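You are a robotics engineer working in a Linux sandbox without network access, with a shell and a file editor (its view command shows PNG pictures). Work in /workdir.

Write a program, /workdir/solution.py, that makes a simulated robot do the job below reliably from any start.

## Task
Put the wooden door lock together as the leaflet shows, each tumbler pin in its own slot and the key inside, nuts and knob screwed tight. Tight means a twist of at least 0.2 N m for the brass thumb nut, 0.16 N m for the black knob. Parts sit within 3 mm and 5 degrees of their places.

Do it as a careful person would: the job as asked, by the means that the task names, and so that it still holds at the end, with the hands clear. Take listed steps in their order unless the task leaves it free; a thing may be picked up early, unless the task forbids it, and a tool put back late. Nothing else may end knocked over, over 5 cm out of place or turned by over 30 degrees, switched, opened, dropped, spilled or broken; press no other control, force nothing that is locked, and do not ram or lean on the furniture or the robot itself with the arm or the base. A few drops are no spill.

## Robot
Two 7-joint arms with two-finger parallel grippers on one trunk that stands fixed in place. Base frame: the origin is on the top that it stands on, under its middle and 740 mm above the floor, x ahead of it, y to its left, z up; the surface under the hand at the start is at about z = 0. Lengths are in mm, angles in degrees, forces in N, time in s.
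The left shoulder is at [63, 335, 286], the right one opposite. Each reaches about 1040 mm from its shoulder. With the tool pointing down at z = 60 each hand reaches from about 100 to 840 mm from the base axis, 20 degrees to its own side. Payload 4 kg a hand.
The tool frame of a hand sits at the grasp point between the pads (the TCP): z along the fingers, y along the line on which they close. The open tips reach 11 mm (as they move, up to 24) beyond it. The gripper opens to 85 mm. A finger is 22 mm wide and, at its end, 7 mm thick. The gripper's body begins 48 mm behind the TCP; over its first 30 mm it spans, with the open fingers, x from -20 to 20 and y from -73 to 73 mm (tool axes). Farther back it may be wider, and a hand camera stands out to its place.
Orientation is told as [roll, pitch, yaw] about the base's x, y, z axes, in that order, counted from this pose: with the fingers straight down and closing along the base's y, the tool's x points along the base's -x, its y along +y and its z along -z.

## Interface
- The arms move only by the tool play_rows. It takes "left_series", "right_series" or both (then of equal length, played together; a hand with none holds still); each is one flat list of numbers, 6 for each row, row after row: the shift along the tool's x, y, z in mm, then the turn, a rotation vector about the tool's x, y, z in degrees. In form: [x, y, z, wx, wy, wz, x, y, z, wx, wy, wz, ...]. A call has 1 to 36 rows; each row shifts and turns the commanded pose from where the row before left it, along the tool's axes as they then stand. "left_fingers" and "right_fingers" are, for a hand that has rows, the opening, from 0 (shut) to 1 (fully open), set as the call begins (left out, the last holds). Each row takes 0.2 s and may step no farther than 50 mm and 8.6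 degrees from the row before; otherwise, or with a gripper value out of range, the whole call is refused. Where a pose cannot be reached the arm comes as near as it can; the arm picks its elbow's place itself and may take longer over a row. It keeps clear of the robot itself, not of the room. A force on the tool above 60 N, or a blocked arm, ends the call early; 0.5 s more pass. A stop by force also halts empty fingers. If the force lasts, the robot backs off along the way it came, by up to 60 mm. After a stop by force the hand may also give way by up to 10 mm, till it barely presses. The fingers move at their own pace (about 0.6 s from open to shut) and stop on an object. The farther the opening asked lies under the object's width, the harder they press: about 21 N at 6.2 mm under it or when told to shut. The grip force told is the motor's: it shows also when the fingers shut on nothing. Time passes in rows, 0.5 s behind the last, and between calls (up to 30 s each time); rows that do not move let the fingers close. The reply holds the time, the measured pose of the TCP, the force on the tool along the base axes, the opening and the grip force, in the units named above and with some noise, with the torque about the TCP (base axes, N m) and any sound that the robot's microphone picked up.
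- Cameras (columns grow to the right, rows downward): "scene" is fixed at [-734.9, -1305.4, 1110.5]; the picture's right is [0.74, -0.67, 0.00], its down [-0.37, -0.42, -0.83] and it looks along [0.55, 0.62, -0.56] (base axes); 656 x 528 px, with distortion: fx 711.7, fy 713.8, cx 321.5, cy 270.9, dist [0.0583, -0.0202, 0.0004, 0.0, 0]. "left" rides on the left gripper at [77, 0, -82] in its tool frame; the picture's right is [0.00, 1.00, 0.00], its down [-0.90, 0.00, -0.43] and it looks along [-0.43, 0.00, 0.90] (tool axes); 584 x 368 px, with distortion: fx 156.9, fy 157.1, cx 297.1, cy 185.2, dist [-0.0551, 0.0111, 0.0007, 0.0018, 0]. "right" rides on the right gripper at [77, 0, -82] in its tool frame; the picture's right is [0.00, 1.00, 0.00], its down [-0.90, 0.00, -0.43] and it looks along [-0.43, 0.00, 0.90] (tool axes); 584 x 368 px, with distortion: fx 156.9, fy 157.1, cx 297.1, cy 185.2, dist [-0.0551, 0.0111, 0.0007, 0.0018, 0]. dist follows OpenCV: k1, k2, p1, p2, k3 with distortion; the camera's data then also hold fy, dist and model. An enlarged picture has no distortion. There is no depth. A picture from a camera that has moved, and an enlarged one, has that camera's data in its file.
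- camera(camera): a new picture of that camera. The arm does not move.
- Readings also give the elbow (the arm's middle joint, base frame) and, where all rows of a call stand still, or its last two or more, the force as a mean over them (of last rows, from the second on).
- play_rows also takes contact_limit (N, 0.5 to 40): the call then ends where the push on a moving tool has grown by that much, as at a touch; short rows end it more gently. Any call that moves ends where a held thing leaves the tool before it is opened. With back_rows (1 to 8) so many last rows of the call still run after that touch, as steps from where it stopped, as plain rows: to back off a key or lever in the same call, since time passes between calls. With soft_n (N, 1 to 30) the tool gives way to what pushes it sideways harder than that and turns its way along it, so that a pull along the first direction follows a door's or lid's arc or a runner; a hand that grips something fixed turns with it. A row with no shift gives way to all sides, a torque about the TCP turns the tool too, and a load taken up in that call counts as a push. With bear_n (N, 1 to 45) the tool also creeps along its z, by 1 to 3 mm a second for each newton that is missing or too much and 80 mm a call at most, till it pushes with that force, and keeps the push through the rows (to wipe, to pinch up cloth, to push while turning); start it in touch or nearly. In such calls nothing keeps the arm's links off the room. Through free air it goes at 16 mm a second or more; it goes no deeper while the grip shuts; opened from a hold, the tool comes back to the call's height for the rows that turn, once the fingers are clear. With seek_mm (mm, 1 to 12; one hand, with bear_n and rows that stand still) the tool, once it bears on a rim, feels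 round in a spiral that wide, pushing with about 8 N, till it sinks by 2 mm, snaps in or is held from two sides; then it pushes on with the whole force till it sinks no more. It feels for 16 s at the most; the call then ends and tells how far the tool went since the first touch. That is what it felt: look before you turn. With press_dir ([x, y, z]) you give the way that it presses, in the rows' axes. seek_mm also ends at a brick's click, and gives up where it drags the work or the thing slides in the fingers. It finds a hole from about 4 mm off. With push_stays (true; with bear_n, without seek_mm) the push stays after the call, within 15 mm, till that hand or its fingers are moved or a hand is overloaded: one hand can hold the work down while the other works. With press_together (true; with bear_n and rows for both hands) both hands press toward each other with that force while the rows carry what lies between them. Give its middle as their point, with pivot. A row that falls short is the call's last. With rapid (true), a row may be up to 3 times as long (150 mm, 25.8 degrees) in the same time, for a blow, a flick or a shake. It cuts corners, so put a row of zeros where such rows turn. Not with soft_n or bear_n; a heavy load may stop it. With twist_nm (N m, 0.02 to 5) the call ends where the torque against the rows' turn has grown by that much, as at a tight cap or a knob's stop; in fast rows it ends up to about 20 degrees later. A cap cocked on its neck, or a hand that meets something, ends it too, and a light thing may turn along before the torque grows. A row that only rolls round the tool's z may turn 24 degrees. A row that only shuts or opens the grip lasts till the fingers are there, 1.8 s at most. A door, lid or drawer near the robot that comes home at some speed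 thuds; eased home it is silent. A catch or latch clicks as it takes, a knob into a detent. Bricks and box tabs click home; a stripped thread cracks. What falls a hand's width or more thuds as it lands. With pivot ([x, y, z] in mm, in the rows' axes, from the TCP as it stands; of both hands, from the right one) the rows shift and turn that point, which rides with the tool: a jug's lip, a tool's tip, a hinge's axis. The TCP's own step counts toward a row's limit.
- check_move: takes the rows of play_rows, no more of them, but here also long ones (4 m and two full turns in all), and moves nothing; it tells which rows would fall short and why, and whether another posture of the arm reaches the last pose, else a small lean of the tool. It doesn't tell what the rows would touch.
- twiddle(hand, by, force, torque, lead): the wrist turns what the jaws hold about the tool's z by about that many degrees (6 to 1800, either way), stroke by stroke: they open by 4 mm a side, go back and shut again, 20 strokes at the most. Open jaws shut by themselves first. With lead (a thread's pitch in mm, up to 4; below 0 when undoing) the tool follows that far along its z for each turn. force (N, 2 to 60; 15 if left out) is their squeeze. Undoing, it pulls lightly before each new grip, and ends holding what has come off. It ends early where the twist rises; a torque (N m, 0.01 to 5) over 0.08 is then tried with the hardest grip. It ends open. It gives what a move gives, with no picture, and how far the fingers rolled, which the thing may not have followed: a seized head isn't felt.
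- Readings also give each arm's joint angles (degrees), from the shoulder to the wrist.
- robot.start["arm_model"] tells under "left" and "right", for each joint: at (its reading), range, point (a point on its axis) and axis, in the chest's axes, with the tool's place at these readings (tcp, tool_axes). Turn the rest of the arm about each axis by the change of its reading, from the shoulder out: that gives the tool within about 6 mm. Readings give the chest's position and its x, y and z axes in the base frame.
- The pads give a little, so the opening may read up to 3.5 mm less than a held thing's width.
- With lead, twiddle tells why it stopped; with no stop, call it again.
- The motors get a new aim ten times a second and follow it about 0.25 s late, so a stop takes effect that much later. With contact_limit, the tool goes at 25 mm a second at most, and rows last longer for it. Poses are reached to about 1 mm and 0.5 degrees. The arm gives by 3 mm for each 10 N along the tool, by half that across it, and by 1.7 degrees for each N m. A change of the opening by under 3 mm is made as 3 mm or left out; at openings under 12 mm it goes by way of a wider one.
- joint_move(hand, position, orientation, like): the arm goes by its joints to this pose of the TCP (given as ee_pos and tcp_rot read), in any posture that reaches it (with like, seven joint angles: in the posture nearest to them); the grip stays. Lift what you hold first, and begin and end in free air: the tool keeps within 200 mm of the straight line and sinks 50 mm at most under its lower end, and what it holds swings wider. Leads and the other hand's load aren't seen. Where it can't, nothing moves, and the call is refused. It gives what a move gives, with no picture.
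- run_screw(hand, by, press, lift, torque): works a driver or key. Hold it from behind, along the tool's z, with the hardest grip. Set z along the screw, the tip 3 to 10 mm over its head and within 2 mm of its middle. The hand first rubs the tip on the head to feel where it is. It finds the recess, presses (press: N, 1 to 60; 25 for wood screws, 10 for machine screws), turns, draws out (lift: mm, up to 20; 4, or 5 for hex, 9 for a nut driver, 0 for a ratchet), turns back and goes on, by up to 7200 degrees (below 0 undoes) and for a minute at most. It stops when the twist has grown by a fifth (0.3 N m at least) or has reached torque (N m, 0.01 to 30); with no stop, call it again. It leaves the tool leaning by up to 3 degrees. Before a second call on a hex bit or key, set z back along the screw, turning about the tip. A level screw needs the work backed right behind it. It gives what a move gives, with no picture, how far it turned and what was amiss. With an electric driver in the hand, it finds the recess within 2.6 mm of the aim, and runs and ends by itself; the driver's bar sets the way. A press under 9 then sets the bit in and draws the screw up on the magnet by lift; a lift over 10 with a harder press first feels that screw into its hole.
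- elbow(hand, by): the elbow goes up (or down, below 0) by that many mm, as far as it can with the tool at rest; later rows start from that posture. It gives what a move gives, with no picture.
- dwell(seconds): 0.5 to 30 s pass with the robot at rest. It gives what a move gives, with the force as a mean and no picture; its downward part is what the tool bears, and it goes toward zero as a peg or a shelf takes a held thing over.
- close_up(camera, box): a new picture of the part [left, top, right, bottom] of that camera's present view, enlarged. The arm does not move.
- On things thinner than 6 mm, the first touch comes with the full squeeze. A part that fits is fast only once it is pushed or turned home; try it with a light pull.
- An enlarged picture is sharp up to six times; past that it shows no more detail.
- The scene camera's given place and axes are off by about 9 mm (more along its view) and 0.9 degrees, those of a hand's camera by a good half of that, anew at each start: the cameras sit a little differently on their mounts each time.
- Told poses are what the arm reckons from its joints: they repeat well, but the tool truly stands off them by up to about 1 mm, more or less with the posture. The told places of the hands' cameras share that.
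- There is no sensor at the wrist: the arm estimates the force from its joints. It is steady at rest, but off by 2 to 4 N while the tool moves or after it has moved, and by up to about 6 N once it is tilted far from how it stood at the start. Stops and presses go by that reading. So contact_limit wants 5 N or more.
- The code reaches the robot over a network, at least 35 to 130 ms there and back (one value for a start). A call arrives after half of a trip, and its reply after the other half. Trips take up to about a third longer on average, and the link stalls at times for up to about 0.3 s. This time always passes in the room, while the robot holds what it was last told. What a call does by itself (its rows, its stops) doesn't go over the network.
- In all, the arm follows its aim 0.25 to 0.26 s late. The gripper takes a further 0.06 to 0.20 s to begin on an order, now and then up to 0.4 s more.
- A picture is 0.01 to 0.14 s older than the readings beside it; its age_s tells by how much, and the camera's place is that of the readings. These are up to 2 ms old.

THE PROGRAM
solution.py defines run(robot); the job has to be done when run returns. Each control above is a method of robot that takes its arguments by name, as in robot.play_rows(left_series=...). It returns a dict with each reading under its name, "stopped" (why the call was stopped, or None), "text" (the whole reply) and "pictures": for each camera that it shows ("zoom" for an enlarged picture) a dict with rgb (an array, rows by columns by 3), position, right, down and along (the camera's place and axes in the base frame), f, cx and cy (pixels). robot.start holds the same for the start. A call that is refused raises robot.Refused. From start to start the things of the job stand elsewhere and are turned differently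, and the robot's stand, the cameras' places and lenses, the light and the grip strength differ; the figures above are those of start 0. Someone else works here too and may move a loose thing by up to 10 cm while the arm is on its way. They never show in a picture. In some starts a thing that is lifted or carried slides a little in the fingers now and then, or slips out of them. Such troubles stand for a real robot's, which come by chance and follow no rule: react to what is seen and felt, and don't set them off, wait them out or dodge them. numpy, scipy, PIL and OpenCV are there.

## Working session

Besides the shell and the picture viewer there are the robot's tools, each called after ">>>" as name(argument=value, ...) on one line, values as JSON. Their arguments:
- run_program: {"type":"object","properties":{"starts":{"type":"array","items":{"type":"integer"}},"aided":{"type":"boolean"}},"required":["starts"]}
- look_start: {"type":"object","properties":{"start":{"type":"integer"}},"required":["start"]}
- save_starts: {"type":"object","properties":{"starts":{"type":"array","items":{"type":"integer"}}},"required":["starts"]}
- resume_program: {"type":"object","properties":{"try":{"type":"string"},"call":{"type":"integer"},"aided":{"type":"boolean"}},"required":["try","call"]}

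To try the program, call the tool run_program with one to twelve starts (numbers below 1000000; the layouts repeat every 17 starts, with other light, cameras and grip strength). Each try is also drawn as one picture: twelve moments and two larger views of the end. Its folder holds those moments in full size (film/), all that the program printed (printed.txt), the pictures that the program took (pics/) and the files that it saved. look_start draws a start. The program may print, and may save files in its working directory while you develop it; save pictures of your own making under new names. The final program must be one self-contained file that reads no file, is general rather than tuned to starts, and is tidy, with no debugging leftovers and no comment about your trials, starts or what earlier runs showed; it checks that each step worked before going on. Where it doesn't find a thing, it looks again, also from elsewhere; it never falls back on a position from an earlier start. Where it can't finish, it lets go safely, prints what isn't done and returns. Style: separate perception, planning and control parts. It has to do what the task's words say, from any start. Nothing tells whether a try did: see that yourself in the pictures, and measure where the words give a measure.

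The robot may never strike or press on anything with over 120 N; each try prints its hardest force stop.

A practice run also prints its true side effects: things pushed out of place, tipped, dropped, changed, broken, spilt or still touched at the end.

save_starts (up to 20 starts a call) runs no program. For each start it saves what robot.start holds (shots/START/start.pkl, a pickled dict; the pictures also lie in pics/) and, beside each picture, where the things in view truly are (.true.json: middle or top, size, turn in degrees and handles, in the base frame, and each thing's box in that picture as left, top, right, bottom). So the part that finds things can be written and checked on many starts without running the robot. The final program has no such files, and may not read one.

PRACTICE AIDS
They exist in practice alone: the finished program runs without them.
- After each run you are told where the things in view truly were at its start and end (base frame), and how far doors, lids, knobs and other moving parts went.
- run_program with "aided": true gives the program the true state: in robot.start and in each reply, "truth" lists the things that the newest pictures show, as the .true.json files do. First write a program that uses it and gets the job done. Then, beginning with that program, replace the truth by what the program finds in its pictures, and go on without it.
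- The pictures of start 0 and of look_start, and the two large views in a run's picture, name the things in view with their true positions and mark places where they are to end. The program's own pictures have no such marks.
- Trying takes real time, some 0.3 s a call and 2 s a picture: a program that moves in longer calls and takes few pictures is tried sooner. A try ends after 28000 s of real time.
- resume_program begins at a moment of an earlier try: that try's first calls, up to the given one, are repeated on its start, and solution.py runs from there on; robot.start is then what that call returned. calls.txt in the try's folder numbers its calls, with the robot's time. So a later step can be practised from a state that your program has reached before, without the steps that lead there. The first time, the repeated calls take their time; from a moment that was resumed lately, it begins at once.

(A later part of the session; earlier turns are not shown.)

View /workdir/pics/rv037.png

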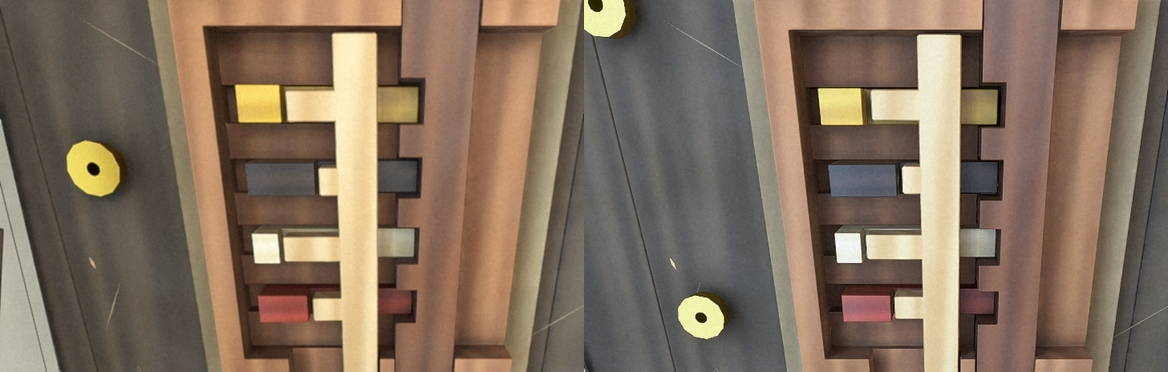

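>>> run_program(starts=[104,105,106,107,108,109,110,111,112,113,114,115])

```text
start 104: the program ran to its end; ended at 1490 s after 1034 calls; force stops 0; side effects: none; picture: runs/038_start104/film.png
truly, at the start (base frame, mm): notched sliding bar middle [314.0, 310.0, 18.0], turned 9.0 degrees; red tumbler pin middle [149.0, 159.0, 12.0], turned -31.0 degrees; cream tumbler pin middle [620.0, 153.0, 12.0], turned -77.0 degrees; black tumbler pin middle [488.0, 154.0, 12.0], turned 78.0 degrees; yellow tumbler pin middle [490.0, 404.0, 12.0], turned 32.0 degrees; toothed wooden key middle [274.0, 70.0, 6.0], turned -4.0 degrees; lock front board middle [336.0, -428.0, 15.0], turned -82.0 degrees; brass thumb nut middle [470.0, 41.0, 7.0], turned -116.0 degrees; brass thumb nut middle [520.0, -258.0, 7.0], turned -102.0 degrees; brass thumb nut middle [492.0, -34.0, 7.0], turned 32.0 degrees; brass thumb nut middle [557.0, -438.0, 7.0], turned 117.0 degrees; black knob middle [420.0, 209.0, 16.0], turned 146.0 degrees; lock leaflet middle [659.0, -113.0, 133.0], turned -90.0 degrees
truly, at the end (base frame, mm): notched sliding bar middle [315.0, -155.0, 42.0], turned -90.0 degrees; red tumbler pin middle [359.0, -95.0, 36.0], turned -90.0 degrees; cream tumbler pin middle [360.0, -125.0, 36.0], turned -90.0 degrees; black tumbler pin middle [359.0, -155.0, 36.0], turned -90.0 degrees; yellow tumbler pin middle [360.0, -185.0, 36.0], turned -90.0 degrees; toothed wooden key middle [357.0, -91.0, 42.0], turned -90.0 degrees; lock front board middle [346.0, -140.0, 64.0], turned 90.0 degrees; brass thumb nut middle [404.0, -52.0, 69.0], turned -142.0 degrees; brass thumb nut middle [286.0, -52.0, 68.0], turned -129.0 degrees; brass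 thumb nut middle [286.0, -228.0, 68.0], turned -19.0 degrees; brass thumb nut middle [404.0, -228.0, 68.0], turned 120.0 degrees; black knob middle [314.0, -285.0, 64.0], turned 101.0 degrees; louvre slat middle [320.0, -760.0, 30.0], turned 76.0 degrees
The nut is tight: 0.42 N m.
The nut is tight: 0.32 N m.
The nut is tight: 0.30 N m.
The nut is tight: 0.36 N m.
The knob is tight: 0.34 N m.
The lock is together.

start 105: the program ran to its end; ended at 2007 s after 1524 calls; force stops 0; side effects: none; picture: runs/038_start105/film.png
truly, at the start (base frame, mm): notched sliding bar middle [427.0, 316.0, 18.0], turned -1.0 degrees; red tumbler pin middle [156.0, 236.0, 12.0], turned 22.0 degrees; cream tumbler pin middle [584.0, 196.0, 12.0], turned 136.0 degrees; black tumbler pin middle [409.0, 368.0, 12.0], turned 102.0 degrees; yellow tumbler pin middle [304.0, 167.0, 12.0], turned 57.0 degrees; toothed wooden key middle [251.0, 60.0, 6.0], turned -2.0 degrees; lock front board middle [388.0, -462.0, 15.0], turned -53.0 degrees; brass thumb nut middle [493.0, -201.0, 7.0], turned -48.0 degrees; brass thumb nut middle [222.0, -182.0, 7.0], turned 26.0 degrees; brass thumb nut middle [509.0, -145.0, 7.0], turned 81.0 degrees; brass thumb nut middle [559.0, -388.0, 7.0], turned -132.0 degrees; black knob middle [234.0, 347.0, 16.0], turned 136.0 degrees; lock leaflet middle [657.0, -104.0, 133.0], turned -91.0 degrees
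truly, at the end (base frame, mm): notched sliding bar middle [315.0, -157.0, 42.0], turned -90.0 degrees; red tumbler pin middle [359.0, -95.0, 36.0], turned -89.0 degrees; cream tumbler pin middle [360.0, -125.0, 36.0], turned -89.0 degrees; black tumbler pin middle [359.0, -155.0, 36.0], turned -89.0 degrees; yellow tumbler pin middle [359.0, -185.0, 36.0], turned -89.0 degrees; toothed wooden key middle [357.0, -92.0, 42.0], turned -90.0 degrees; lock front board middle [346.0, -140.0, 64.0], turned 90.0 degrees; brass thumb nut middle [286.0, -228.0, 68.0], turned -97.0 degrees; brass thumb nut middle [286.0, -52.0, 68.0], turned -52.0 degrees; brass thumb nut middle [404.0, -52.0, 69.0], turned 67.0 degrees; brass thumb nut middle [404.0, -228.0, 69.0], turned -138.0 degrees; black knob middle [314.0, -287.0, 64.0], turned -135.0 degrees; louvre slat middle [320.0, -760.0, 30.0], turned 76.0 degrees
The nut is tight: 0.40 N m.
The nut is tight: 0.38 N m.
The nut is tight: 0.34 N m.
The nut is tight: 0.31 N m.
The knob is tight: 0.46 N m.
The lock is together.

start 106: the program ran to its end; ended at 1717 s after 1138 calls; force stops 0; side effects: none; picture: runs/038_start106/film.png
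truly, at the start (base frame, mm): notched sliding bar middle [166.0, 153.0, 18.0], turned 77.0 degrees; red tumbler pin middle [-10.0, -91.0, 12.0], turned 52.0 degrees; cream tumbler pin middle [-108.0, -76.0, 12.0], turned -15.0 degrees; black tumbler pin middle [308.0, 169.0, 12.0], turned 101.0 degrees; yellow tumbler pin middle [247.0, -208.0, 12.0], turned 42.0 degrees; toothed wooden key middle [269.0, -26.0, 6.0], turned 92.0 degrees; lock front board middle [800.0, -49.0, 15.0], turned -125.0 degrees; brass thumb nut middle [448.0, 138.0, 7.0], turned 86.0 degrees; brass thumb nut middle [346.0, 112.0, 7.0], turned 141.0 degrees; brass thumb nut middle [790.0, 133.0, 7.0], turned 99.0 degrees; brass thumb nut middle [508.0, 165.0, 7.0], turned 54.0 degrees; black knob middle [134.0, -112.0, 16.0], turned -133.0 degrees; lock leaflet middle [478.0, 331.0, 133.0], turned 0.0 degrees
truly, at the end (base frame, mm): notched sliding bar middle [504.0, -35.0, 42.0], turned 0.0 degrees; black tumbler pin middle [505.0, 9.0, 36.0], turned 0.0 degrees; yellow tumbler pin middle [535.0, 10.0, 36.0], turned -1.0 degrees; toothed wooden key middle [441.0, 7.0, 42.0], turned 0.0 degrees; lock front board middle [491.0, -5.0, 64.0], turned -180.0 degrees; brass thumb nut middle [402.0, 54.0, 68.0], turned 50.0 degrees; brass thumb nut middle [578.0, 54.0, 68.0], turned 127.0 degrees; brass thumb nut middle [402.0, -64.0, 68.0], turned 47.0 degrees; brass thumb nut middle [578.0, -64.0, 68.0], turned 7.0 degrees; black knob middle [634.0, -35.0, 64.0], turned -89.0 degrees; lock leaflet middle [478.0, 331.0, 133.0], turned 0.0 degrees
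Trying again: the right arm was stopped: stopped in row 5 (right hand): the held thing left the tool; the commanded pose is now the measured one.
The nut is tight: 0.55 N m.
The nut is tight: 0.55 N m.
The nut is tight: 0.56 N m.
Trying again: the left arm was stopped: stopped in row 5 (left hand): the held thing left the tool; the commanded pose is now the measured one.
The nut is tight: 0.47 N m.
The knob is tight: 0.48 N m.
The lock is together.

start 107: the program ran to its end; ended at 2369 s after 1657 calls; force stops 0; side effects: louvre bead was pushed out of place; louvre bead was pushed out of place; picture: runs/038_start107/film.png
truly, at the start (base frame, mm): notched sliding bar middle [149.0, 89.0, 18.0], turned 90.0 degrees; red tumbler pin middle [299.0, 38.0, 12.0], turned -176.0 degrees; cream tumbler pin middle [222.0, -42.0, 12.0], turned -23.0 degrees; black tumbler pin middle [384.0, -185.0, 12.0], turned 50.0 degrees; yellow tumbler pin middle [296.0, 134.0, 12.0], turned -24.0 degrees; toothed wooden key middle [379.0, 18.0, 6.0], turned 98.0 degrees; lock front board middle [926.0, -122.0, 15.0], turned -6.0 degrees; brass thumb nut middle [625.0, 109.0, 7.0], turned -5.0 degrees; brass thumb nut middle [896.0, 213.0, 7.0], turned -31.0 degrees; brass thumb nut middle [559.0, 143.0, 7.0], turned -67.0 degrees; brass thumb nut middle [638.0, -153.0, 7.0], turned 159.0 degrees; black knob middle [-12.0, 122.0, 16.0], turned 67.0 degrees; lock leaflet middle [558.0, 312.0, 133.0], turned -2.0 degrees
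truly, at the end (base frame, mm): notched sliding bar middle [603.0, -35.0, 42.0], turned 0.0 degrees; red tumbler pin middle [545.0, 10.0, 36.0], turned -1.0 degrees; cream tumbler pin middle [575.0, 10.0, 36.0], turned -1.0 degrees; black tumbler pin middle [605.0, 10.0, 36.0], turned -1.0 degrees; yellow tumbler pin middle [635.0, 11.0, 36.0], turned -1.0 degrees; toothed wooden key middle [541.0, 8.0, 42.0], turned 1.0 degrees; lock front board middle [590.0, -5.0, 64.0], turned 0.0 degrees; brass thumb nut middle [678.0, 54.0, 68.0], turned 31.0 degrees; brass thumb nut middle [502.0, -64.0, 68.0], turned -122.0 degrees; brass thumb nut middle [502.0, 54.0, 69.0], turned -95.0 degrees; brass thumb nut middle [678.0, -64.0, 68.0], turned 151.0 degrees; black knob middle [733.0, -36.0, 64.0], turned -26.0 degrees
The nut is tight: 0.42 N m.
The nut is tight: 0.42 N m.
Trying again: the nut has been moved.
Trying again: the nut has been moved.
The nut is tight: 0.48 N m.
The nut is tight: 0.39 N m.
Trying again: the knob doesn't go in.
The knob is tight: 0.29 N m.
The lock is together.

start 108: the program ran to its end; ended at 1845 s after 1201 calls; force stops 0; side effects: none; picture: runs/038_start108/film.png
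truly, at the start (base frame, mm): notched sliding bar middle [122.0, -57.0, 18.0], turned 81.0 degrees; red tumbler pin middle [283.0, -210.0, 12.0], turned -94.0 degrees; cream tumbler pin middle [302.0, -44.0, 12.0], turned 32.0 degrees; black tumbler pin middle [281.0, 117.0, 12.0], turned -79.0 degrees; yellow tumbler pin middle [215.0, 85.0, 12.0], turned -179.0 degrees; toothed wooden key middle [393.0, -12.0, 6.0], turned 102.0 degrees; lock front board middle [918.0, -53.0, 15.0], turned -75.0 degrees; brass thumb nut middle [769.0, 313.0, 7.0], turned -39.0 degrees; brass thumb nut middle [527.0, 144.0, 7.0], turned -3.0 degrees; brass thumb nut middle [737.0, 174.0, 7.0], turned -134.0 degrees; brass thumb nut middle [615.0, 147.0, 7.0], turned -123.0 degrees; black knob middle [158.0, 190.0, 16.0], turned 147.0 degrees; lock leaflet middle [481.0, 309.0, 133.0], turned 1.0 degrees
truly, at the end (base frame, mm): notched sliding bar middle [605.0, -35.0, 42.0], turned 0.0 degrees; red tumbler pin middle [545.0, 10.0, 36.0], turned 0.0 degrees; cream tumbler pin middle [575.0, 9.0, 36.0], turned 0.0 degrees; black tumbler pin middle [605.0, 10.0, 36.0], turned 0.0 degrees; yellow tumbler pin middle [635.0, 10.0, 36.0], turned -1.0 degrees; toothed wooden key middle [541.0, 8.0, 42.0], turned 0.0 degrees; lock front board middle [590.0, -5.0, 64.0], turned 0.0 degrees; brass thumb nut middle [502.0, -64.0, 68.0], turned -117.0 degrees; brass thumb nut middle [502.0, 54.0, 68.0], turned -37.0 degrees; brass thumb nut middle [678.0, 54.0, 68.0], turned -175.0 degrees; brass thumb nut middle [678.0, -64.0, 68.0], turned -164.0 degrees; black knob middle [735.0, -35.0, 64.0], turned 106.0 degrees; lock leaflet middle [481.0, 309.0, 133.0], turned 1.0 degrees
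Trying again: the red pin has been moved.
Trying again: the left arm was stopped: stopped (left hand): the held thing left the tool; the commanded pose is now the measured one.
Trying again: the left arm was stopped: stopped (left hand): the held thing left the tool; the commanded pose is now the measured one.
The nut is tight: 0.54 N m.
The nut is tight: 0.48 N m.
The nut is tight: 0.50 N m.
The nut is tight: 0.56 N m.
The knob is tight: 0.47 N m.
The lock is together.

start 109: the program ran to its end; ended at 1774 s after 1234 calls; force stops 0; side effects: none; picture: runs/038_start109/film.png
truly, at the start (base frame, mm): notched sliding bar middle [375.0, 155.0, 18.0], turned 0.0 degrees; red tumbler pin middle [513.0, -111.0, 12.0], turned -161.0 degrees; cream tumbler pin middle [352.0, 345.0, 12.0], turned 63.0 degrees; black tumbler pin middle [357.0, 246.0, 12.0], turned 85.0 degrees; yellow tumbler pin middle [201.0, -73.0, 12.0], turned -105.0 degrees; toothed wooden key middle [284.0, 89.0, 6.0], turned -4.0 degrees; lock front board middle [326.0, -588.0, 15.0], turned 170.0 degrees; brass thumb nut middle [499.0, -327.0, 7.0], turned -19.0 degrees; brass thumb nut middle [476.0, -263.0, 7.0], turned -178.0 degrees; brass thumb nut middle [571.0, -494.0, 7.0], turned 99.0 degrees; brass thumb nut middle [558.0, -440.0, 7.0], turned 49.0 degrees; black knob middle [574.0, 200.0, 16.0], turned 150.0 degrees; lock leaflet middle [663.0, -160.0, 133.0], turned -87.0 degrees; cover bead middle [345.0, -731.0, 6.0], turned 0.0 degrees; cover bead middle [345.0, -795.0, 6.0], turned 0.0 degrees
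truly, at the end (base frame, mm): notched sliding bar middle [315.0, -253.0, 42.0], turned -90.0 degrees; red tumbler pin middle [361.0, -195.0, 36.0], turned -90.0 degrees; cream tumbler pin middle [359.0, -225.0, 36.0], turned -91.0 degrees; black tumbler pin middle [360.0, -255.0, 36.0], turned -91.0 degrees; toothed wooden key middle [357.0, -191.0, 42.0], turned -90.0 degrees; lock front board middle [346.0, -240.0, 64.0], turned -90.0 degrees; brass thumb nut middle [404.0, -328.0, 68.0], turned -49.0 degrees; brass thumb nut middle [404.0, -152.0, 69.0], turned 169.0 degrees; brass thumb nut middle [286.0, -152.0, 68.0], turned 128.0 degrees; brass thumb nut middle [286.0, -328.0, 68.0], turned 43.0 degrees; black knob middle [316.0, -383.0, 64.0], turned -139.0 degrees
Trying again: the fingers met something on their way to the bar.
The nut is tight: 0.50 N m.
The nut is tight: 0.52 N m.
The nut is tight: 0.51 N m.
The nut is tight: 0.43 N m.
The knob is tight: 0.43 N m.
The lock is together.

start 110: the program ran to its end; ended at 656 s after 415 calls; force stops 0; side effects: none; picture: runs/038_start110/film.png
truly, at the start (base frame, mm): notched sliding bar middle [136.0, 50.0, 18.0], turned 91.0 degrees; red tumbler pin middle [411.0, 80.0, 12.0], turned 175.0 degrees; cream tumbler pin middle [321.0, 107.0, 12.0], turned -114.0 degrees; black tumbler pin middle [354.0, 3.0, 12.0], turned -106.0 degrees; yellow tumbler pin middle [218.0, 45.0, 12.0], turned 178.0 degrees; toothed wooden key middle [398.0, -163.0, 6.0], turned -70.0 degrees; lock front board middle [928.0, -18.0, 15.0], turned -5.0 degrees; brass thumb nut middle [762.0, 223.0, 7.0], turned -66.0 degrees; brass thumb nut middle [476.0, 145.0, 7.0], turned 28.0 degrees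; brass thumb nut middle [849.0, 172.0, 7.0], turned -128.0 degrees; brass thumb nut middle [712.0, -181.0, 7.0], turned 176.0 degrees; black knob middle [168.0, -133.0, 16.0], turned 79.0 degrees; lock leaflet middle [516.0, 324.0, 133.0], turned -2.0 degrees
truly, at the end (base frame, mm): notched sliding bar middle [100.0, -9.0, 18.0], turned 90.0 degrees; red tumbler pin middle [411.0, 80.0, 12.0], turned 175.0 degrees; cream tumbler pin middle [321.0, 107.0, 12.0], turned -114.0 degrees; black tumbler pin middle [354.0, 3.0, 12.0], turned -106.0 degrees; yellow tumbler pin middle [218.0, 45.0, 12.0], turned 178.0 degrees; toothed wooden key middle [398.0, -163.0, 6.0], turned -70.0 degrees; lock front board middle [928.0, -18.0, 15.0], turned -5.0 degrees; brass thumb nut middle [762.0, 223.0, 7.0], turned -66.0 degrees; brass thumb nut middle [476.0, 145.0, 7.0], turned 28.0 degrees; brass thumb nut middle [849.0, 172.0, 7.0], turned -128.0 degrees; brass thumb nut middle [712.0, -181.0, 7.0], turned 176.0 degrees; black knob middle [168.0, -133.0, 16.0], turned 79.0 degrees; lock leaflet middle [516.0, 324.0, 133.0], turned -2.0 degrees
Trying again: the bar isn't where it was.
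Given up: the bar won't go in its place. Not in place: bar, red pin, cream pin, black pin, yellow pin, key, front board, nut, nut, nut, nut, knob.

start 111: the program ran to its end; ended at 1835 s after 1255 calls; force stops 0; side effects: none; picture: runs/038_start111/film.png
truly, at the start (base frame, mm): notched sliding bar middle [360.0, 271.0, 18.0], turned -1.0 degrees; red tumbler pin middle [167.0, 54.0, 12.0], turned -117.0 degrees; cream tumbler pin middle [475.0, 355.0, 12.0], turned 94.0 degrees; black tumbler pin middle [241.0, 347.0, 12.0], turned -71.0 degrees; yellow tumbler pin middle [331.0, 192.0, 12.0], turned 107.0 degrees; toothed wooden key middle [403.0, 48.0, 6.0], turned -170.0 degrees; lock front board middle [302.0, -462.0, 15.0], turned 73.0 degrees; brass thumb nut middle [575.0, -429.0, 7.0], turned -132.0 degrees; brass thumb nut middle [496.0, -275.0, 7.0], turned 27.0 degrees; brass thumb nut middle [470.0, -73.0, 7.0], turned -99.0 degrees; brass thumb nut middle [494.0, -175.0, 7.0], turned 33.0 degrees; black knob middle [323.0, 409.0, 16.0], turned -80.0 degrees; lock leaflet middle [641.0, -85.0, 133.0], turned -89.0 degrees
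truly, at the end (base frame, mm): notched sliding bar middle [315.0, -154.0, 42.0], turned -90.0 degrees; red tumbler pin middle [360.0, -95.0, 36.0], turned -90.0 degrees; cream tumbler pin middle [359.0, -125.0, 36.0], turned -90.0 degrees; black tumbler pin middle [360.0, -155.0, 36.0], turned -90.0 degrees; yellow tumbler pin middle [360.0, -185.0, 36.0], turned -90.0 degrees; toothed wooden key middle [357.0, -91.0, 42.0], turned -90.0 degrees; lock front board middle [346.0, -140.0, 64.0], turned -90.0 degrees; brass thumb nut middle [286.0, -228.0, 68.0], turned -104.0 degrees; brass thumb nut middle [286.0, -52.0, 68.0], turned 150.0 degrees; brass thumb nut middle [404.0, -52.0, 69.0], turned -93.0 degrees; brass thumb nut middle [404.0, -228.0, 68.0], turned -16.0 degrees; black knob middle [314.0, -284.0, 64.0], turned -155.0 degrees; louvre slat middle [320.0, -760.0, 30.0], turned 76.0 degrees
The nut is tight: 0.39 N m.
Trying again: the nut has been moved.
The nut is tight: 0.43 N m.
Trying again: the right arm was stopped: stopped in row 5 (right hand): the held thing left the tool; the commanded pose is now the measured one.
The nut is tight: 0.46 N m.
The nut is tight: 0.42 N m.
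The knob is tight: 0.34 N m.
The lock is together.

start 112: the program ran to its end; ended at 1837 s after 1267 calls; force stops 0; side effects: none; picture: runs/038_start112/film.png
truly, at the start (base frame, mm): notched sliding bar middle [484.0, 288.0, 18.0], turned -5.0 degrees; red tumbler pin middle [155.0, 214.0, 12.0], turned 167.0 degrees; cream tumbler pin middle [518.0, 450.0, 12.0], turned 124.0 degrees; black tumbler pin middle [192.0, 333.0, 12.0], turned -108.0 degrees; yellow tumbler pin middle [336.0, 410.0, 12.0], turned -156.0 degrees; toothed wooden key middle [302.0, 97.0, 6.0], turned 16.0 degrees; lock front board middle [237.0, -427.0, 15.0], turned -103.0 degrees; brass thumb nut middle [498.0, -124.0, 7.0], turned 142.0 degrees; brass thumb nut middle [507.0, -279.0, 7.0], turned 156.0 degrees; brass thumb nut middle [428.0, -457.0, 7.0], turned -42.0 degrees; brass thumb nut middle [642.0, -410.0, 7.0], turned -123.0 degrees; black knob middle [482.0, 51.0, 16.0], turned 31.0 degrees; lock leaflet middle [654.0, -131.0, 133.0], turned -86.0 degrees; cover bead middle [345.0, -631.0, 6.0], turned 0.0 degrees; cover bead middle [345.0, -695.0, 6.0], turned 0.0 degrees; corner peg middle [472.0, -769.0, 35.0], turned -90.0 degrees
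truly, at the end (base frame, mm): notched sliding bar middle [315.0, -155.0, 42.0], turned -90.0 degrees; red tumbler pin middle [359.0, -95.0, 36.0], turned -90.0 degrees; cream tumbler pin middle [359.0, -125.0, 36.0], turned -90.0 degrees; black tumbler pin middle [359.0, -155.0, 36.0], turned -90.0 degrees; yellow tumbler pin middle [359.0, -185.0, 36.0], turned -90.0 degrees; toothed wooden key middle [357.0, -91.0, 42.0], turned -90.0 degrees; lock front board middle [344.0, -140.0, 64.0], turned -90.0 degrees; brass thumb nut middle [404.0, -52.0, 69.0], turned 128.0 degrees; brass thumb nut middle [404.0, -228.0, 68.0], turned 147.0 degrees; brass thumb nut middle [286.0, -228.0, 68.0], turned -12.0 degrees; brass thumb nut middle [286.0, -52.0, 68.0], turned -10.0 degrees; black knob middle [314.0, -285.0, 64.0], turned -20.0 degrees
Trying again: the left arm was stopped: stopped in row 5 (left hand): the held thing left the tool; the commanded pose is now the measured one.
The nut is tight: 0.40 N m.
The nut is tight: 0.36 N m.
The nut is tight: 0.37 N m.
The nut is tight: 0.41 N m.
Trying again: the left arm was stopped: stopped (left hand): the held thing left the tool; the commanded pose is now the measured one.
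The knob is tight: 0.46 N m.
The lock is together.

start 113: the program ran to its end; ended at 1684 s after 1161 calls; force stops 0; side effects: none; picture: runs/038_start113/film.png
truly, at the start (base frame, mm): notched sliding bar middle [419.0, 335.0, 18.0], turned -13.0 degrees; red tumbler pin middle [218.0, -156.0, 12.0], turned -153.0 degrees; cream tumbler pin middle [386.0, 101.0, 12.0], turned -67.0 degrees; black tumbler pin middle [131.0, 201.0, 12.0], turned 126.0 degrees; yellow tumbler pin middle [506.0, 110.0, 12.0], turned 18.0 degrees; toothed wooden key middle [518.0, -124.0, 6.0], turned -89.0 degrees; lock front board middle [294.0, -569.0, 15.0], turned 124.0 degrees; brass thumb nut middle [196.0, -269.0, 7.0], turned -143.0 degrees; brass thumb nut middle [500.0, -345.0, 7.0], turned -16.0 degrees; brass thumb nut middle [459.0, -510.0, 7.0], turned 25.0 degrees; brass thumb nut middle [650.0, -470.0, 7.0], turned 167.0 degrees; black knob middle [218.0, 102.0, 16.0], turned 177.0 degrees; lock leaflet middle [670.0, -166.0, 133.0], turned -93.0 degrees; cover bead middle [345.0, -731.0, 6.0], turned 0.0 degrees
truly, at the end (base frame, mm): notched sliding bar middle [315.0, -255.0, 42.0], turned -90.0 degrees; cream tumbler pin middle [360.0, -225.0, 36.0], turned -89.0 degrees; yellow tumbler pin middle [360.0, -285.0, 36.0], turned -89.0 degrees; toothed wooden key middle [357.0, -191.0, 42.0], turned -90.0 degrees; lock front board middle [346.0, -240.0, 64.0], turned -90.0 degrees; brass thumb nut middle [286.0, -152.0, 68.0], turned -156.0 degrees; brass thumb nut middle [404.0, -152.0, 68.0], turned -9.0 degrees; brass thumb nut middle [286.0, -328.0, 68.0], turned 29.0 degrees; brass thumb nut middle [404.0, -328.0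, 68.0], turned 149.0 degrees; black knob middle [314.0, -385.0, 64.0], turned -34.0 degrees
Trying again: the key has been moved.
The nut is tight: 0.35 N m.
The nut is tight: 0.61 N m.
The nut is tight: 0.51 N m.
The nut is tight: 0.44 N m.
The knob is tight: 0.39 N m.
The lock is together.

start 114: the program ran to its end; ended at 1606 s after 1083 calls; force stops 0; side effects: none; picture: runs/038_start114/film.png
truly, at the start (base frame, mm): notched sliding bar middle [418.0, 392.0, 18.0], turned -166.0 degrees; red tumbler pin middle [408.0, 205.0, 12.0], turned -101.0 degrees; cream tumbler pin middle [218.0, 13.0, 12.0], turned -49.0 degrees; black tumbler pin middle [208.0, 250.0, 12.0], turned -28.0 degrees; yellow tumbler pin middle [470.0, -58.0, 12.0], turned -4.0 degrees; toothed wooden key middle [385.0, 99.0, 6.0], turned -4.0 degrees; lock front board middle [279.0, -448.0, 15.0], turned -69.0 degrees; brass thumb nut middle [534.0, -24.0, 7.0], turned 7.0 degrees; brass thumb nut middle [528.0, -138.0, 7.0], turned -69.0 degrees; brass thumb nut middle [516.0, -318.0, 7.0], turned -25.0 degrees; black knob middle [610.0, 221.0, 16.0], turned -106.0 degrees; lock leaflet middle [679.0, -141.0, 133.0], turned -91.0 degrees; cover bead middle [345.0, -631.0, 6.0], turned 0.0 degrees
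truly, at the end (base frame, mm): notched sliding bar middle [315.0, -155.0, 42.0], turned -90.0 degrees; red tumbler pin middle [360.0, -95.0, 36.0], turned -90.0 degrees; cream tumbler pin middle [359.0, -125.0, 36.0], turned -90.0 degrees; black tumbler pin middle [359.0, -155.0, 36.0], turned -90.0 degrees; yellow tumbler pin middle [360.0, -185.0, 36.0], turned -90.0 degrees; toothed wooden key middle [357.0, -91.0, 42.0], turned -90.0 degrees; lock front board middle [346.0, -140.0, 64.0], turned 90.0 degrees; brass thumb nut middle [286.0, -228.0, 69.0], turned -39.0 degrees; brass thumb nut middle [404.0, -52.0, 69.0], turned -65.0 degrees; brass thumb nut middle [404.0, -228.0, 69.0], turned -28.0 degrees; black knob middle [315.0, -285.0, 64.0], turned -150.0 degrees; louvre slat middle [320.0, -760.0, 30.0], turned 76.0 degrees
The nut is tight: 0.28 N m.
The nut is tight: 0.30 N m.
The nut is tight: 0.39 N m.
The nut is tight: 0.30 N m.
The knob is tight: 0.22 N m.
The lock is together.

start 115: the program ran to its end; ended at 4400 s after 3594 calls; force stops 0; side effects: none; picture: runs/038_start115/film.png
truly, at the start (base frame, mm): notched sliding bar middle [393.0, 312.0, 18.0], turned -3.0 degrees; red tumbler pin middle [480.0, 97.0, 12.0], turned -120.0 degrees; cream tumbler pin middle [233.0, 173.0, 12.0], turned -108.0 degrees; black tumbler pin middle [219.0, 45.0, 12.0], turned -54.0 degrees; yellow tumbler pin middle [422.0, 404.0, 12.0], turned 36.0 degrees; toothed wooden key middle [389.0, 17.0, 6.0], turned 4.0 degrees; lock front board middle [482.0, -523.0, 15.0], turned -20.0 degrees; brass thumb nut middle [488.0, -280.0, 7.0], turned -88.0 degrees; brass thumb nut middle [478.0, -177.0, 7.0], turned -43.0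 degrees; brass thumb nut middle [209.0, -406.0, 7.0], turned -38.0 degrees; brass thumb nut middle [480.0, -354.0, 7.0], turned 39.0 degrees; black knob middle [476.0, 234.0, 16.0], turned -91.0 degrees; lock leaflet middle [665.0, -114.0, 133.0], turned -93.0 degrees; cover bead middle [345.0, -681.0, 6.0], turned 0.0 degrees; cover bead middle [345.0, -745.0, 6.0], turned 0.0 degrees
truly, at the end (base frame, mm): notched sliding bar middle [315.0, -207.0, 42.0], turned -90.0 degrees; red tumbler pin middle [360.0, -145.0, 36.0], turned -89.0 degrees; yellow tumbler pin middle [360.0, -235.0, 36.0], turned -89.0 degrees; toothed wooden key middle [357.0, -142.0, 42.0], turned -90.0 degrees; lock front board middle [346.0, -190.0, 64.0], turned 90.0 degrees; brass thumb nut middle [286.0, -278.0, 69.0], turned -108.0 degrees; brass thumb nut middle [404.0, -102.0, 68.0], turned -61.0 degrees; brass thumb nut middle [286.0, -102.0, 69.0], turned -177.0 degrees; brass thumb nut middle [404.0, -278.0, 68.0], turned 13.0 degrees; black knob middle [314.0, -337.0, 64.0], turned -149.0 degrees
Trying again: the left arm was stopped: stopped (left hand): the held thing left the tool; the commanded pose is now the measured one.
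Trying again: the left arm was stopped: stopped in row 5 (left hand): the held thing left the tool; the commanded pose is now the measured one.
Trying again: the left arm was stopped: stopped in row 5 (left hand): the held thing left the tool; the commanded pose is now the measured one.
The nut is tight: 0.30 N m.
Trying again: the nut turns without getting tight.
Trying again: the nut turns without getting tight.
The nut is tight: 0.28 N m.
The nut is tight: 0.25 N m.
The nut is tight: 0.30 N m.
Trying again: the nut turns without getting tight.
The nut is tight: 0.28 N m.
Trying again: the left arm was stopped: stopped in row 5 (left hand): the held thing left the tool; the commanded pose is now the measured one.
Trying again: the left arm was stopped: stopped in row 3 (left hand): the held thing left the tool; the commanded pose is now the measured one.
The nut is tight: 0.25 N m.
The nut is tight: 0.32 N m.
The knob is tight: 0.26 N m.
The knob is tight: 0.22 N m.
The lock is together.
```

```bash
cd /workdir; grep MEMORY runs/038_*/log.txt; cut -c1-220 runs/038_start110/log.txt | sed -n 24,110p
```

```text
runs/038_start104/log.txt: 1489.9 #1034 MEMORY 276
runs/038_start105/log.txt: 2006.8 #1524 MEMORY 270
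runs/038_start106/log.txt: 1716.5 #1138 MEMORY 274
runs/038_start107/log.txt: 2368.6 #1657 MEMORY 280
runs/038_start108/log.txt: 1844.6 #1201 MEMORY 274
runs/038_start109/log.txt: 1773.6 #1234 MEMORY 274
runs/038_start110/log.txt:  656.3 #415 MEMORY 277
runs/038_start111/log.txt: 1834.8 #1255 MEMORY 271
runs/038_start112/log.txt: 1837.0 #1266 MEMORY 272
runs/038_start113/log.txt: 1684.0 #1161 MEMORY 363
runs/038_start114/log.txt: 1605.6 #1083 MEMORY 273
runs/038_start115/log.txt: 4400.1 #3594 MEMORY 274
  105.9 #39 stock knob [167.92 -132.72 -0.10 | -0.01 -0.05 -0.02] 0.79
  139.2 #41 kept 002_wide
  139.2 #42 lead key [397.42 -162.26 0.79 | -0.08 -0.17 -70.27] 0.71 -> [397.13 -162.49 1.19 | -0.20 -0.27 -70.22] 0.73 0.73
  139.2 #42 kept 003_lead
  139.2 #43 lead key [430.22 -254.46 11.49 | -103.60 -147.16 -0.09] 0.43 -> [429.98 -254.73 11.73 | -103.55 -147.14 -0.08] 0.41 0.41
  139.2 #43 kept 004_lead
  139.2 #44 lead key [440.46 -282.59 11.46 | -103.43 -147.27 -0.08] 0.43 -> [440.28 -282.90 11.70 | -103.39 -147.22 -0.11] 0.43 0.43
  139.2 #44 kept 005_lead
  139.2 #45 lead key [387.21 -134.24 0.23 | 0.03 -0.04 -70.41] 0.41 -> [386.97 -134.46 0.26 | 0.02 -0.01 -70.37] 0.35 0.35
  139.2 #45 kept 006_lead
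  153.1 #47 kept 007_wide
  153.1 #48 lead key [397.30 -162.63 0.68 | -0.01 -0.29 -70.29] 0.68 -> [397.58 -161.36 0.69 | 0.04 -0.48 -70.39] 0.69 0.69
  153.1 #48 kept 008_lead
  153.1 #49 lead key [387.13 -134.13 0.14 | 0.04 -0.04 -70.22] 0.42 -> [387.58 -133.03 0.42 | 0.15 -0.14 -70.29] 0.35 0.35
  153.1 #49 kept 009_lead
  153.1 #50 lead key [430.41 -254.26 11.49 | 103.41 147.32 0.10] 0.38 -> [430.55 -253.41 11.90 | 103.39 147.30 0.28] 0.41 0.41
  153.1 #50 kept 010_lead
  153.1 #51 lead key [410.07 -197.60 11.29 | 103.53 147.20 0.10] 0.35 -> [410.28 -196.60 11.57 | 103.52 147.16 0.29] 0.35 0.35
  153.1 #51 kept 011_lead
  170.2 #54 kept 012_wide
  170.2 #55 lead key [399.36 -164.27 0.47 | -0.14 -0.19 -70.36] 0.9 -> [399.38 -164.33 0.38 | -0.20 -0.21 -70.33] 0.84 0.84
  170.2 #55 kept 013_lead
  170.2 #55 HUNT key [399.42 -164.28 5.98 | -0.20 -0.21 -70.33] 0.84 []
  180.7 #57 kept 014_wide
  180.7 #58 lead nut [852.19 172.40 0.21 | -0.02 -0.02 -0.00] 0.93 -> [852.31 172.56 0.55 | -0.05 -0.08 -0.02] 0.96 0.96
  180.7 #58 kept 015_lead
  180.7 #58 HUNT nut [852.30 172.56 7.55 | -0.05 -0.08 -0.02] 0.96 []
  180.7 #58 PLAN bar right  tilt 0.0 (0, 0, 40, None) 3.47 50
  194.1 #63 resting bar [0.79 0.10 -0.02 | -0.00 -0.01 0.03] 0.04
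  194.1 #63 kept 016_resting
  194.1 #63 kept 017_wide
  194.1 #63 SETBACK Setback("the bar isn't where it was") [135.50 65.30 99.80 | 125.66 128.77 -0.11] 50.0
  200.4 #69 resting bar [1.36 1.12 -0.03 | 0.00 0.00 -1.09] 0.05
  200.4 #69 kept 018_resting
  200.4 #73 kept 019_wide
  200.4 #74 lead bar [79.63 -22.39 -0.05 | 0.09 0.03 91.92] 0.85 -> [79.63 -21.83 0.12 | 0.07 0.02 91.92] 0.84 0.84
  200.4 #74 kept 020_lead
  200.4 #74 HUNT bar [79.65 -21.84 17.77 | 0.07 0.02 91.92] 0.84 []
  200.4 #74 PLAN bar left relay tilt 25.0 None 3.31 85
  227.9 #78 resting bar [-0.51 -0.35 -0.63 | -0.19 0.16 -0.15] 0.83
  227.9 #78 kept 021_resting
  231.4 #81 resting bar [-0.05 0.04 -0.22 | -0.07 0.27 -0.05] 0.85
  231.4 #81 kept 022_resting
  232.9 #82 gripped 32.6 23.0
  238.5 #87 resting bar [4.02 -1.53 0.05 | 0.01 0.01 -1.51] 0.18
  238.5 #87 kept 023_resting
  238.5 #88 kept 024_wide
  238.5 #89 lead bar [80.63 -19.58 -0.35 | -0.15 0.05 94.34] 0.86 -> [80.67 -19.62 -0.36 | -0.28 -0.03 94.33] 0.85 0.85
  238.5 #89 kept 025_lead
  238.5 #89 PLAN bar left relay tilt 20.0 (20, 0, np.float64(40.0), None) 25.21 50.0
  255.4 #93 resting bar [-0.41 -0.18 -0.81 | -0.02 0.24 0.06] 0.88
  255.4 #93 kept 026_resting
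  258.9 #96 resting bar [0.32 0.20 -0.32 | -0.00 0.02 -0.08] 0.99
  258.9 #96 kept 027_resting
  260.7 #97 gripped 30.0 22.9
  262.3 #99 held bar [0.17 0.14 0.49 | -0.01 -0.11 -0.27] 0.76 30.0
  262.3 #99 kept 028_held
  263.7 #101 held bar [0.08 -0.10 0.21 | 0.02 0.12 0.06] 0.98 30.0
  263.7 #101 kept 029_held
  268.9 #103   play left stopped in row 6 (left hand): the force on the tool changed by as much as was asked; the commanded pose now lies on the row's line, as far along as the tool got [0.0, 1.1, 1.4] [-0.09, -0.09, 0.0
  273.6 #108 resting bar [-0.10 0.05 -0.89 | -0.04 0.16 0.13] 0.92
  273.6 #108 kept 030_resting
  273.6 #108 PLAN bar left relay tilt 20.0 (20, 0, np.float64(40.0), None) 25.0 50.0
  278.8 #111 resting bar [-0.03 -0.31 -0.94 | -0.04 0.24 -0.00] 0.95
  278.8 #111 kept 031_resting
  282.4 #114 resting bar [0.44 0.14 -0.44 | -0.00 0.01 -0.07] 0.98
  282.4 #114 kept 032_resting
  283.6 #115 gripped 30.0 22.3
  285.2 #117 held bar [-0.30 0.06 0.45 | 0.01 0.02 -0.24] 0.88 30.0
  285.2 #117 kept 033_held
  286.2 #119 held bar [-0.13 -0.05 0.20 | 0.02 0.17 0.01] 0.96 30.0
  286.2 #119 kept 034_held
  291.3 #121   play left stopped in row 6 (left hand): the force on the tool changed by as much as was asked; the commanded pose now lies on the row's line, as far along as the tool got [0.2, 0.7, -0.9] [0.13, -0.09, -0.
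  296.0 #126 resting bar [0.26 -0.13 -0.93 | -0.04 0.23 0.14] 0.94
  296.0 #126 kept 035_resting
  296.0 #126 PLAN bar left relay tilt 20.0 (20, 0, np.float64(40.0), None) 25.01 50.0
  300.9 #129 resting bar [-0.59 -0.28 -0.80 | -0.04 0.21 -0.02] 0.92
  300.9 #129 kept 036_resting
  304.3 #132 resting bar [0.50 0.39 -0.33 | -0.00 -0.04 -0.06] 0.98
  304.3 #132 kept 037_resting
  305.6 #133 gripped 30.0 22.5
  307.2 #135 held bar [0.06 0.14 0.22 | -0.02 -0.04 -0.24] 0.93 30.0
  307.2 #135 kept 038_held
  308.0 #137 held bar [-0.03 -0.07 -0.08 | -0.02 0.19 -0.04] 0.88 30.0
  308.0 #137 kept 039_held
  313.4 #139   play left stopped in row 6 (left hand): the force on the tool changed by as much as was asked; the commanded pose now lies on the row's line, as far along as the tool got [1.5, -0.6, 0.3] [0.0, 0.01, 0.23]
  318.3 #144 resting bar [-0.56 0.40 -0.82 | -0.05 0.26 0.24] 0.93
```

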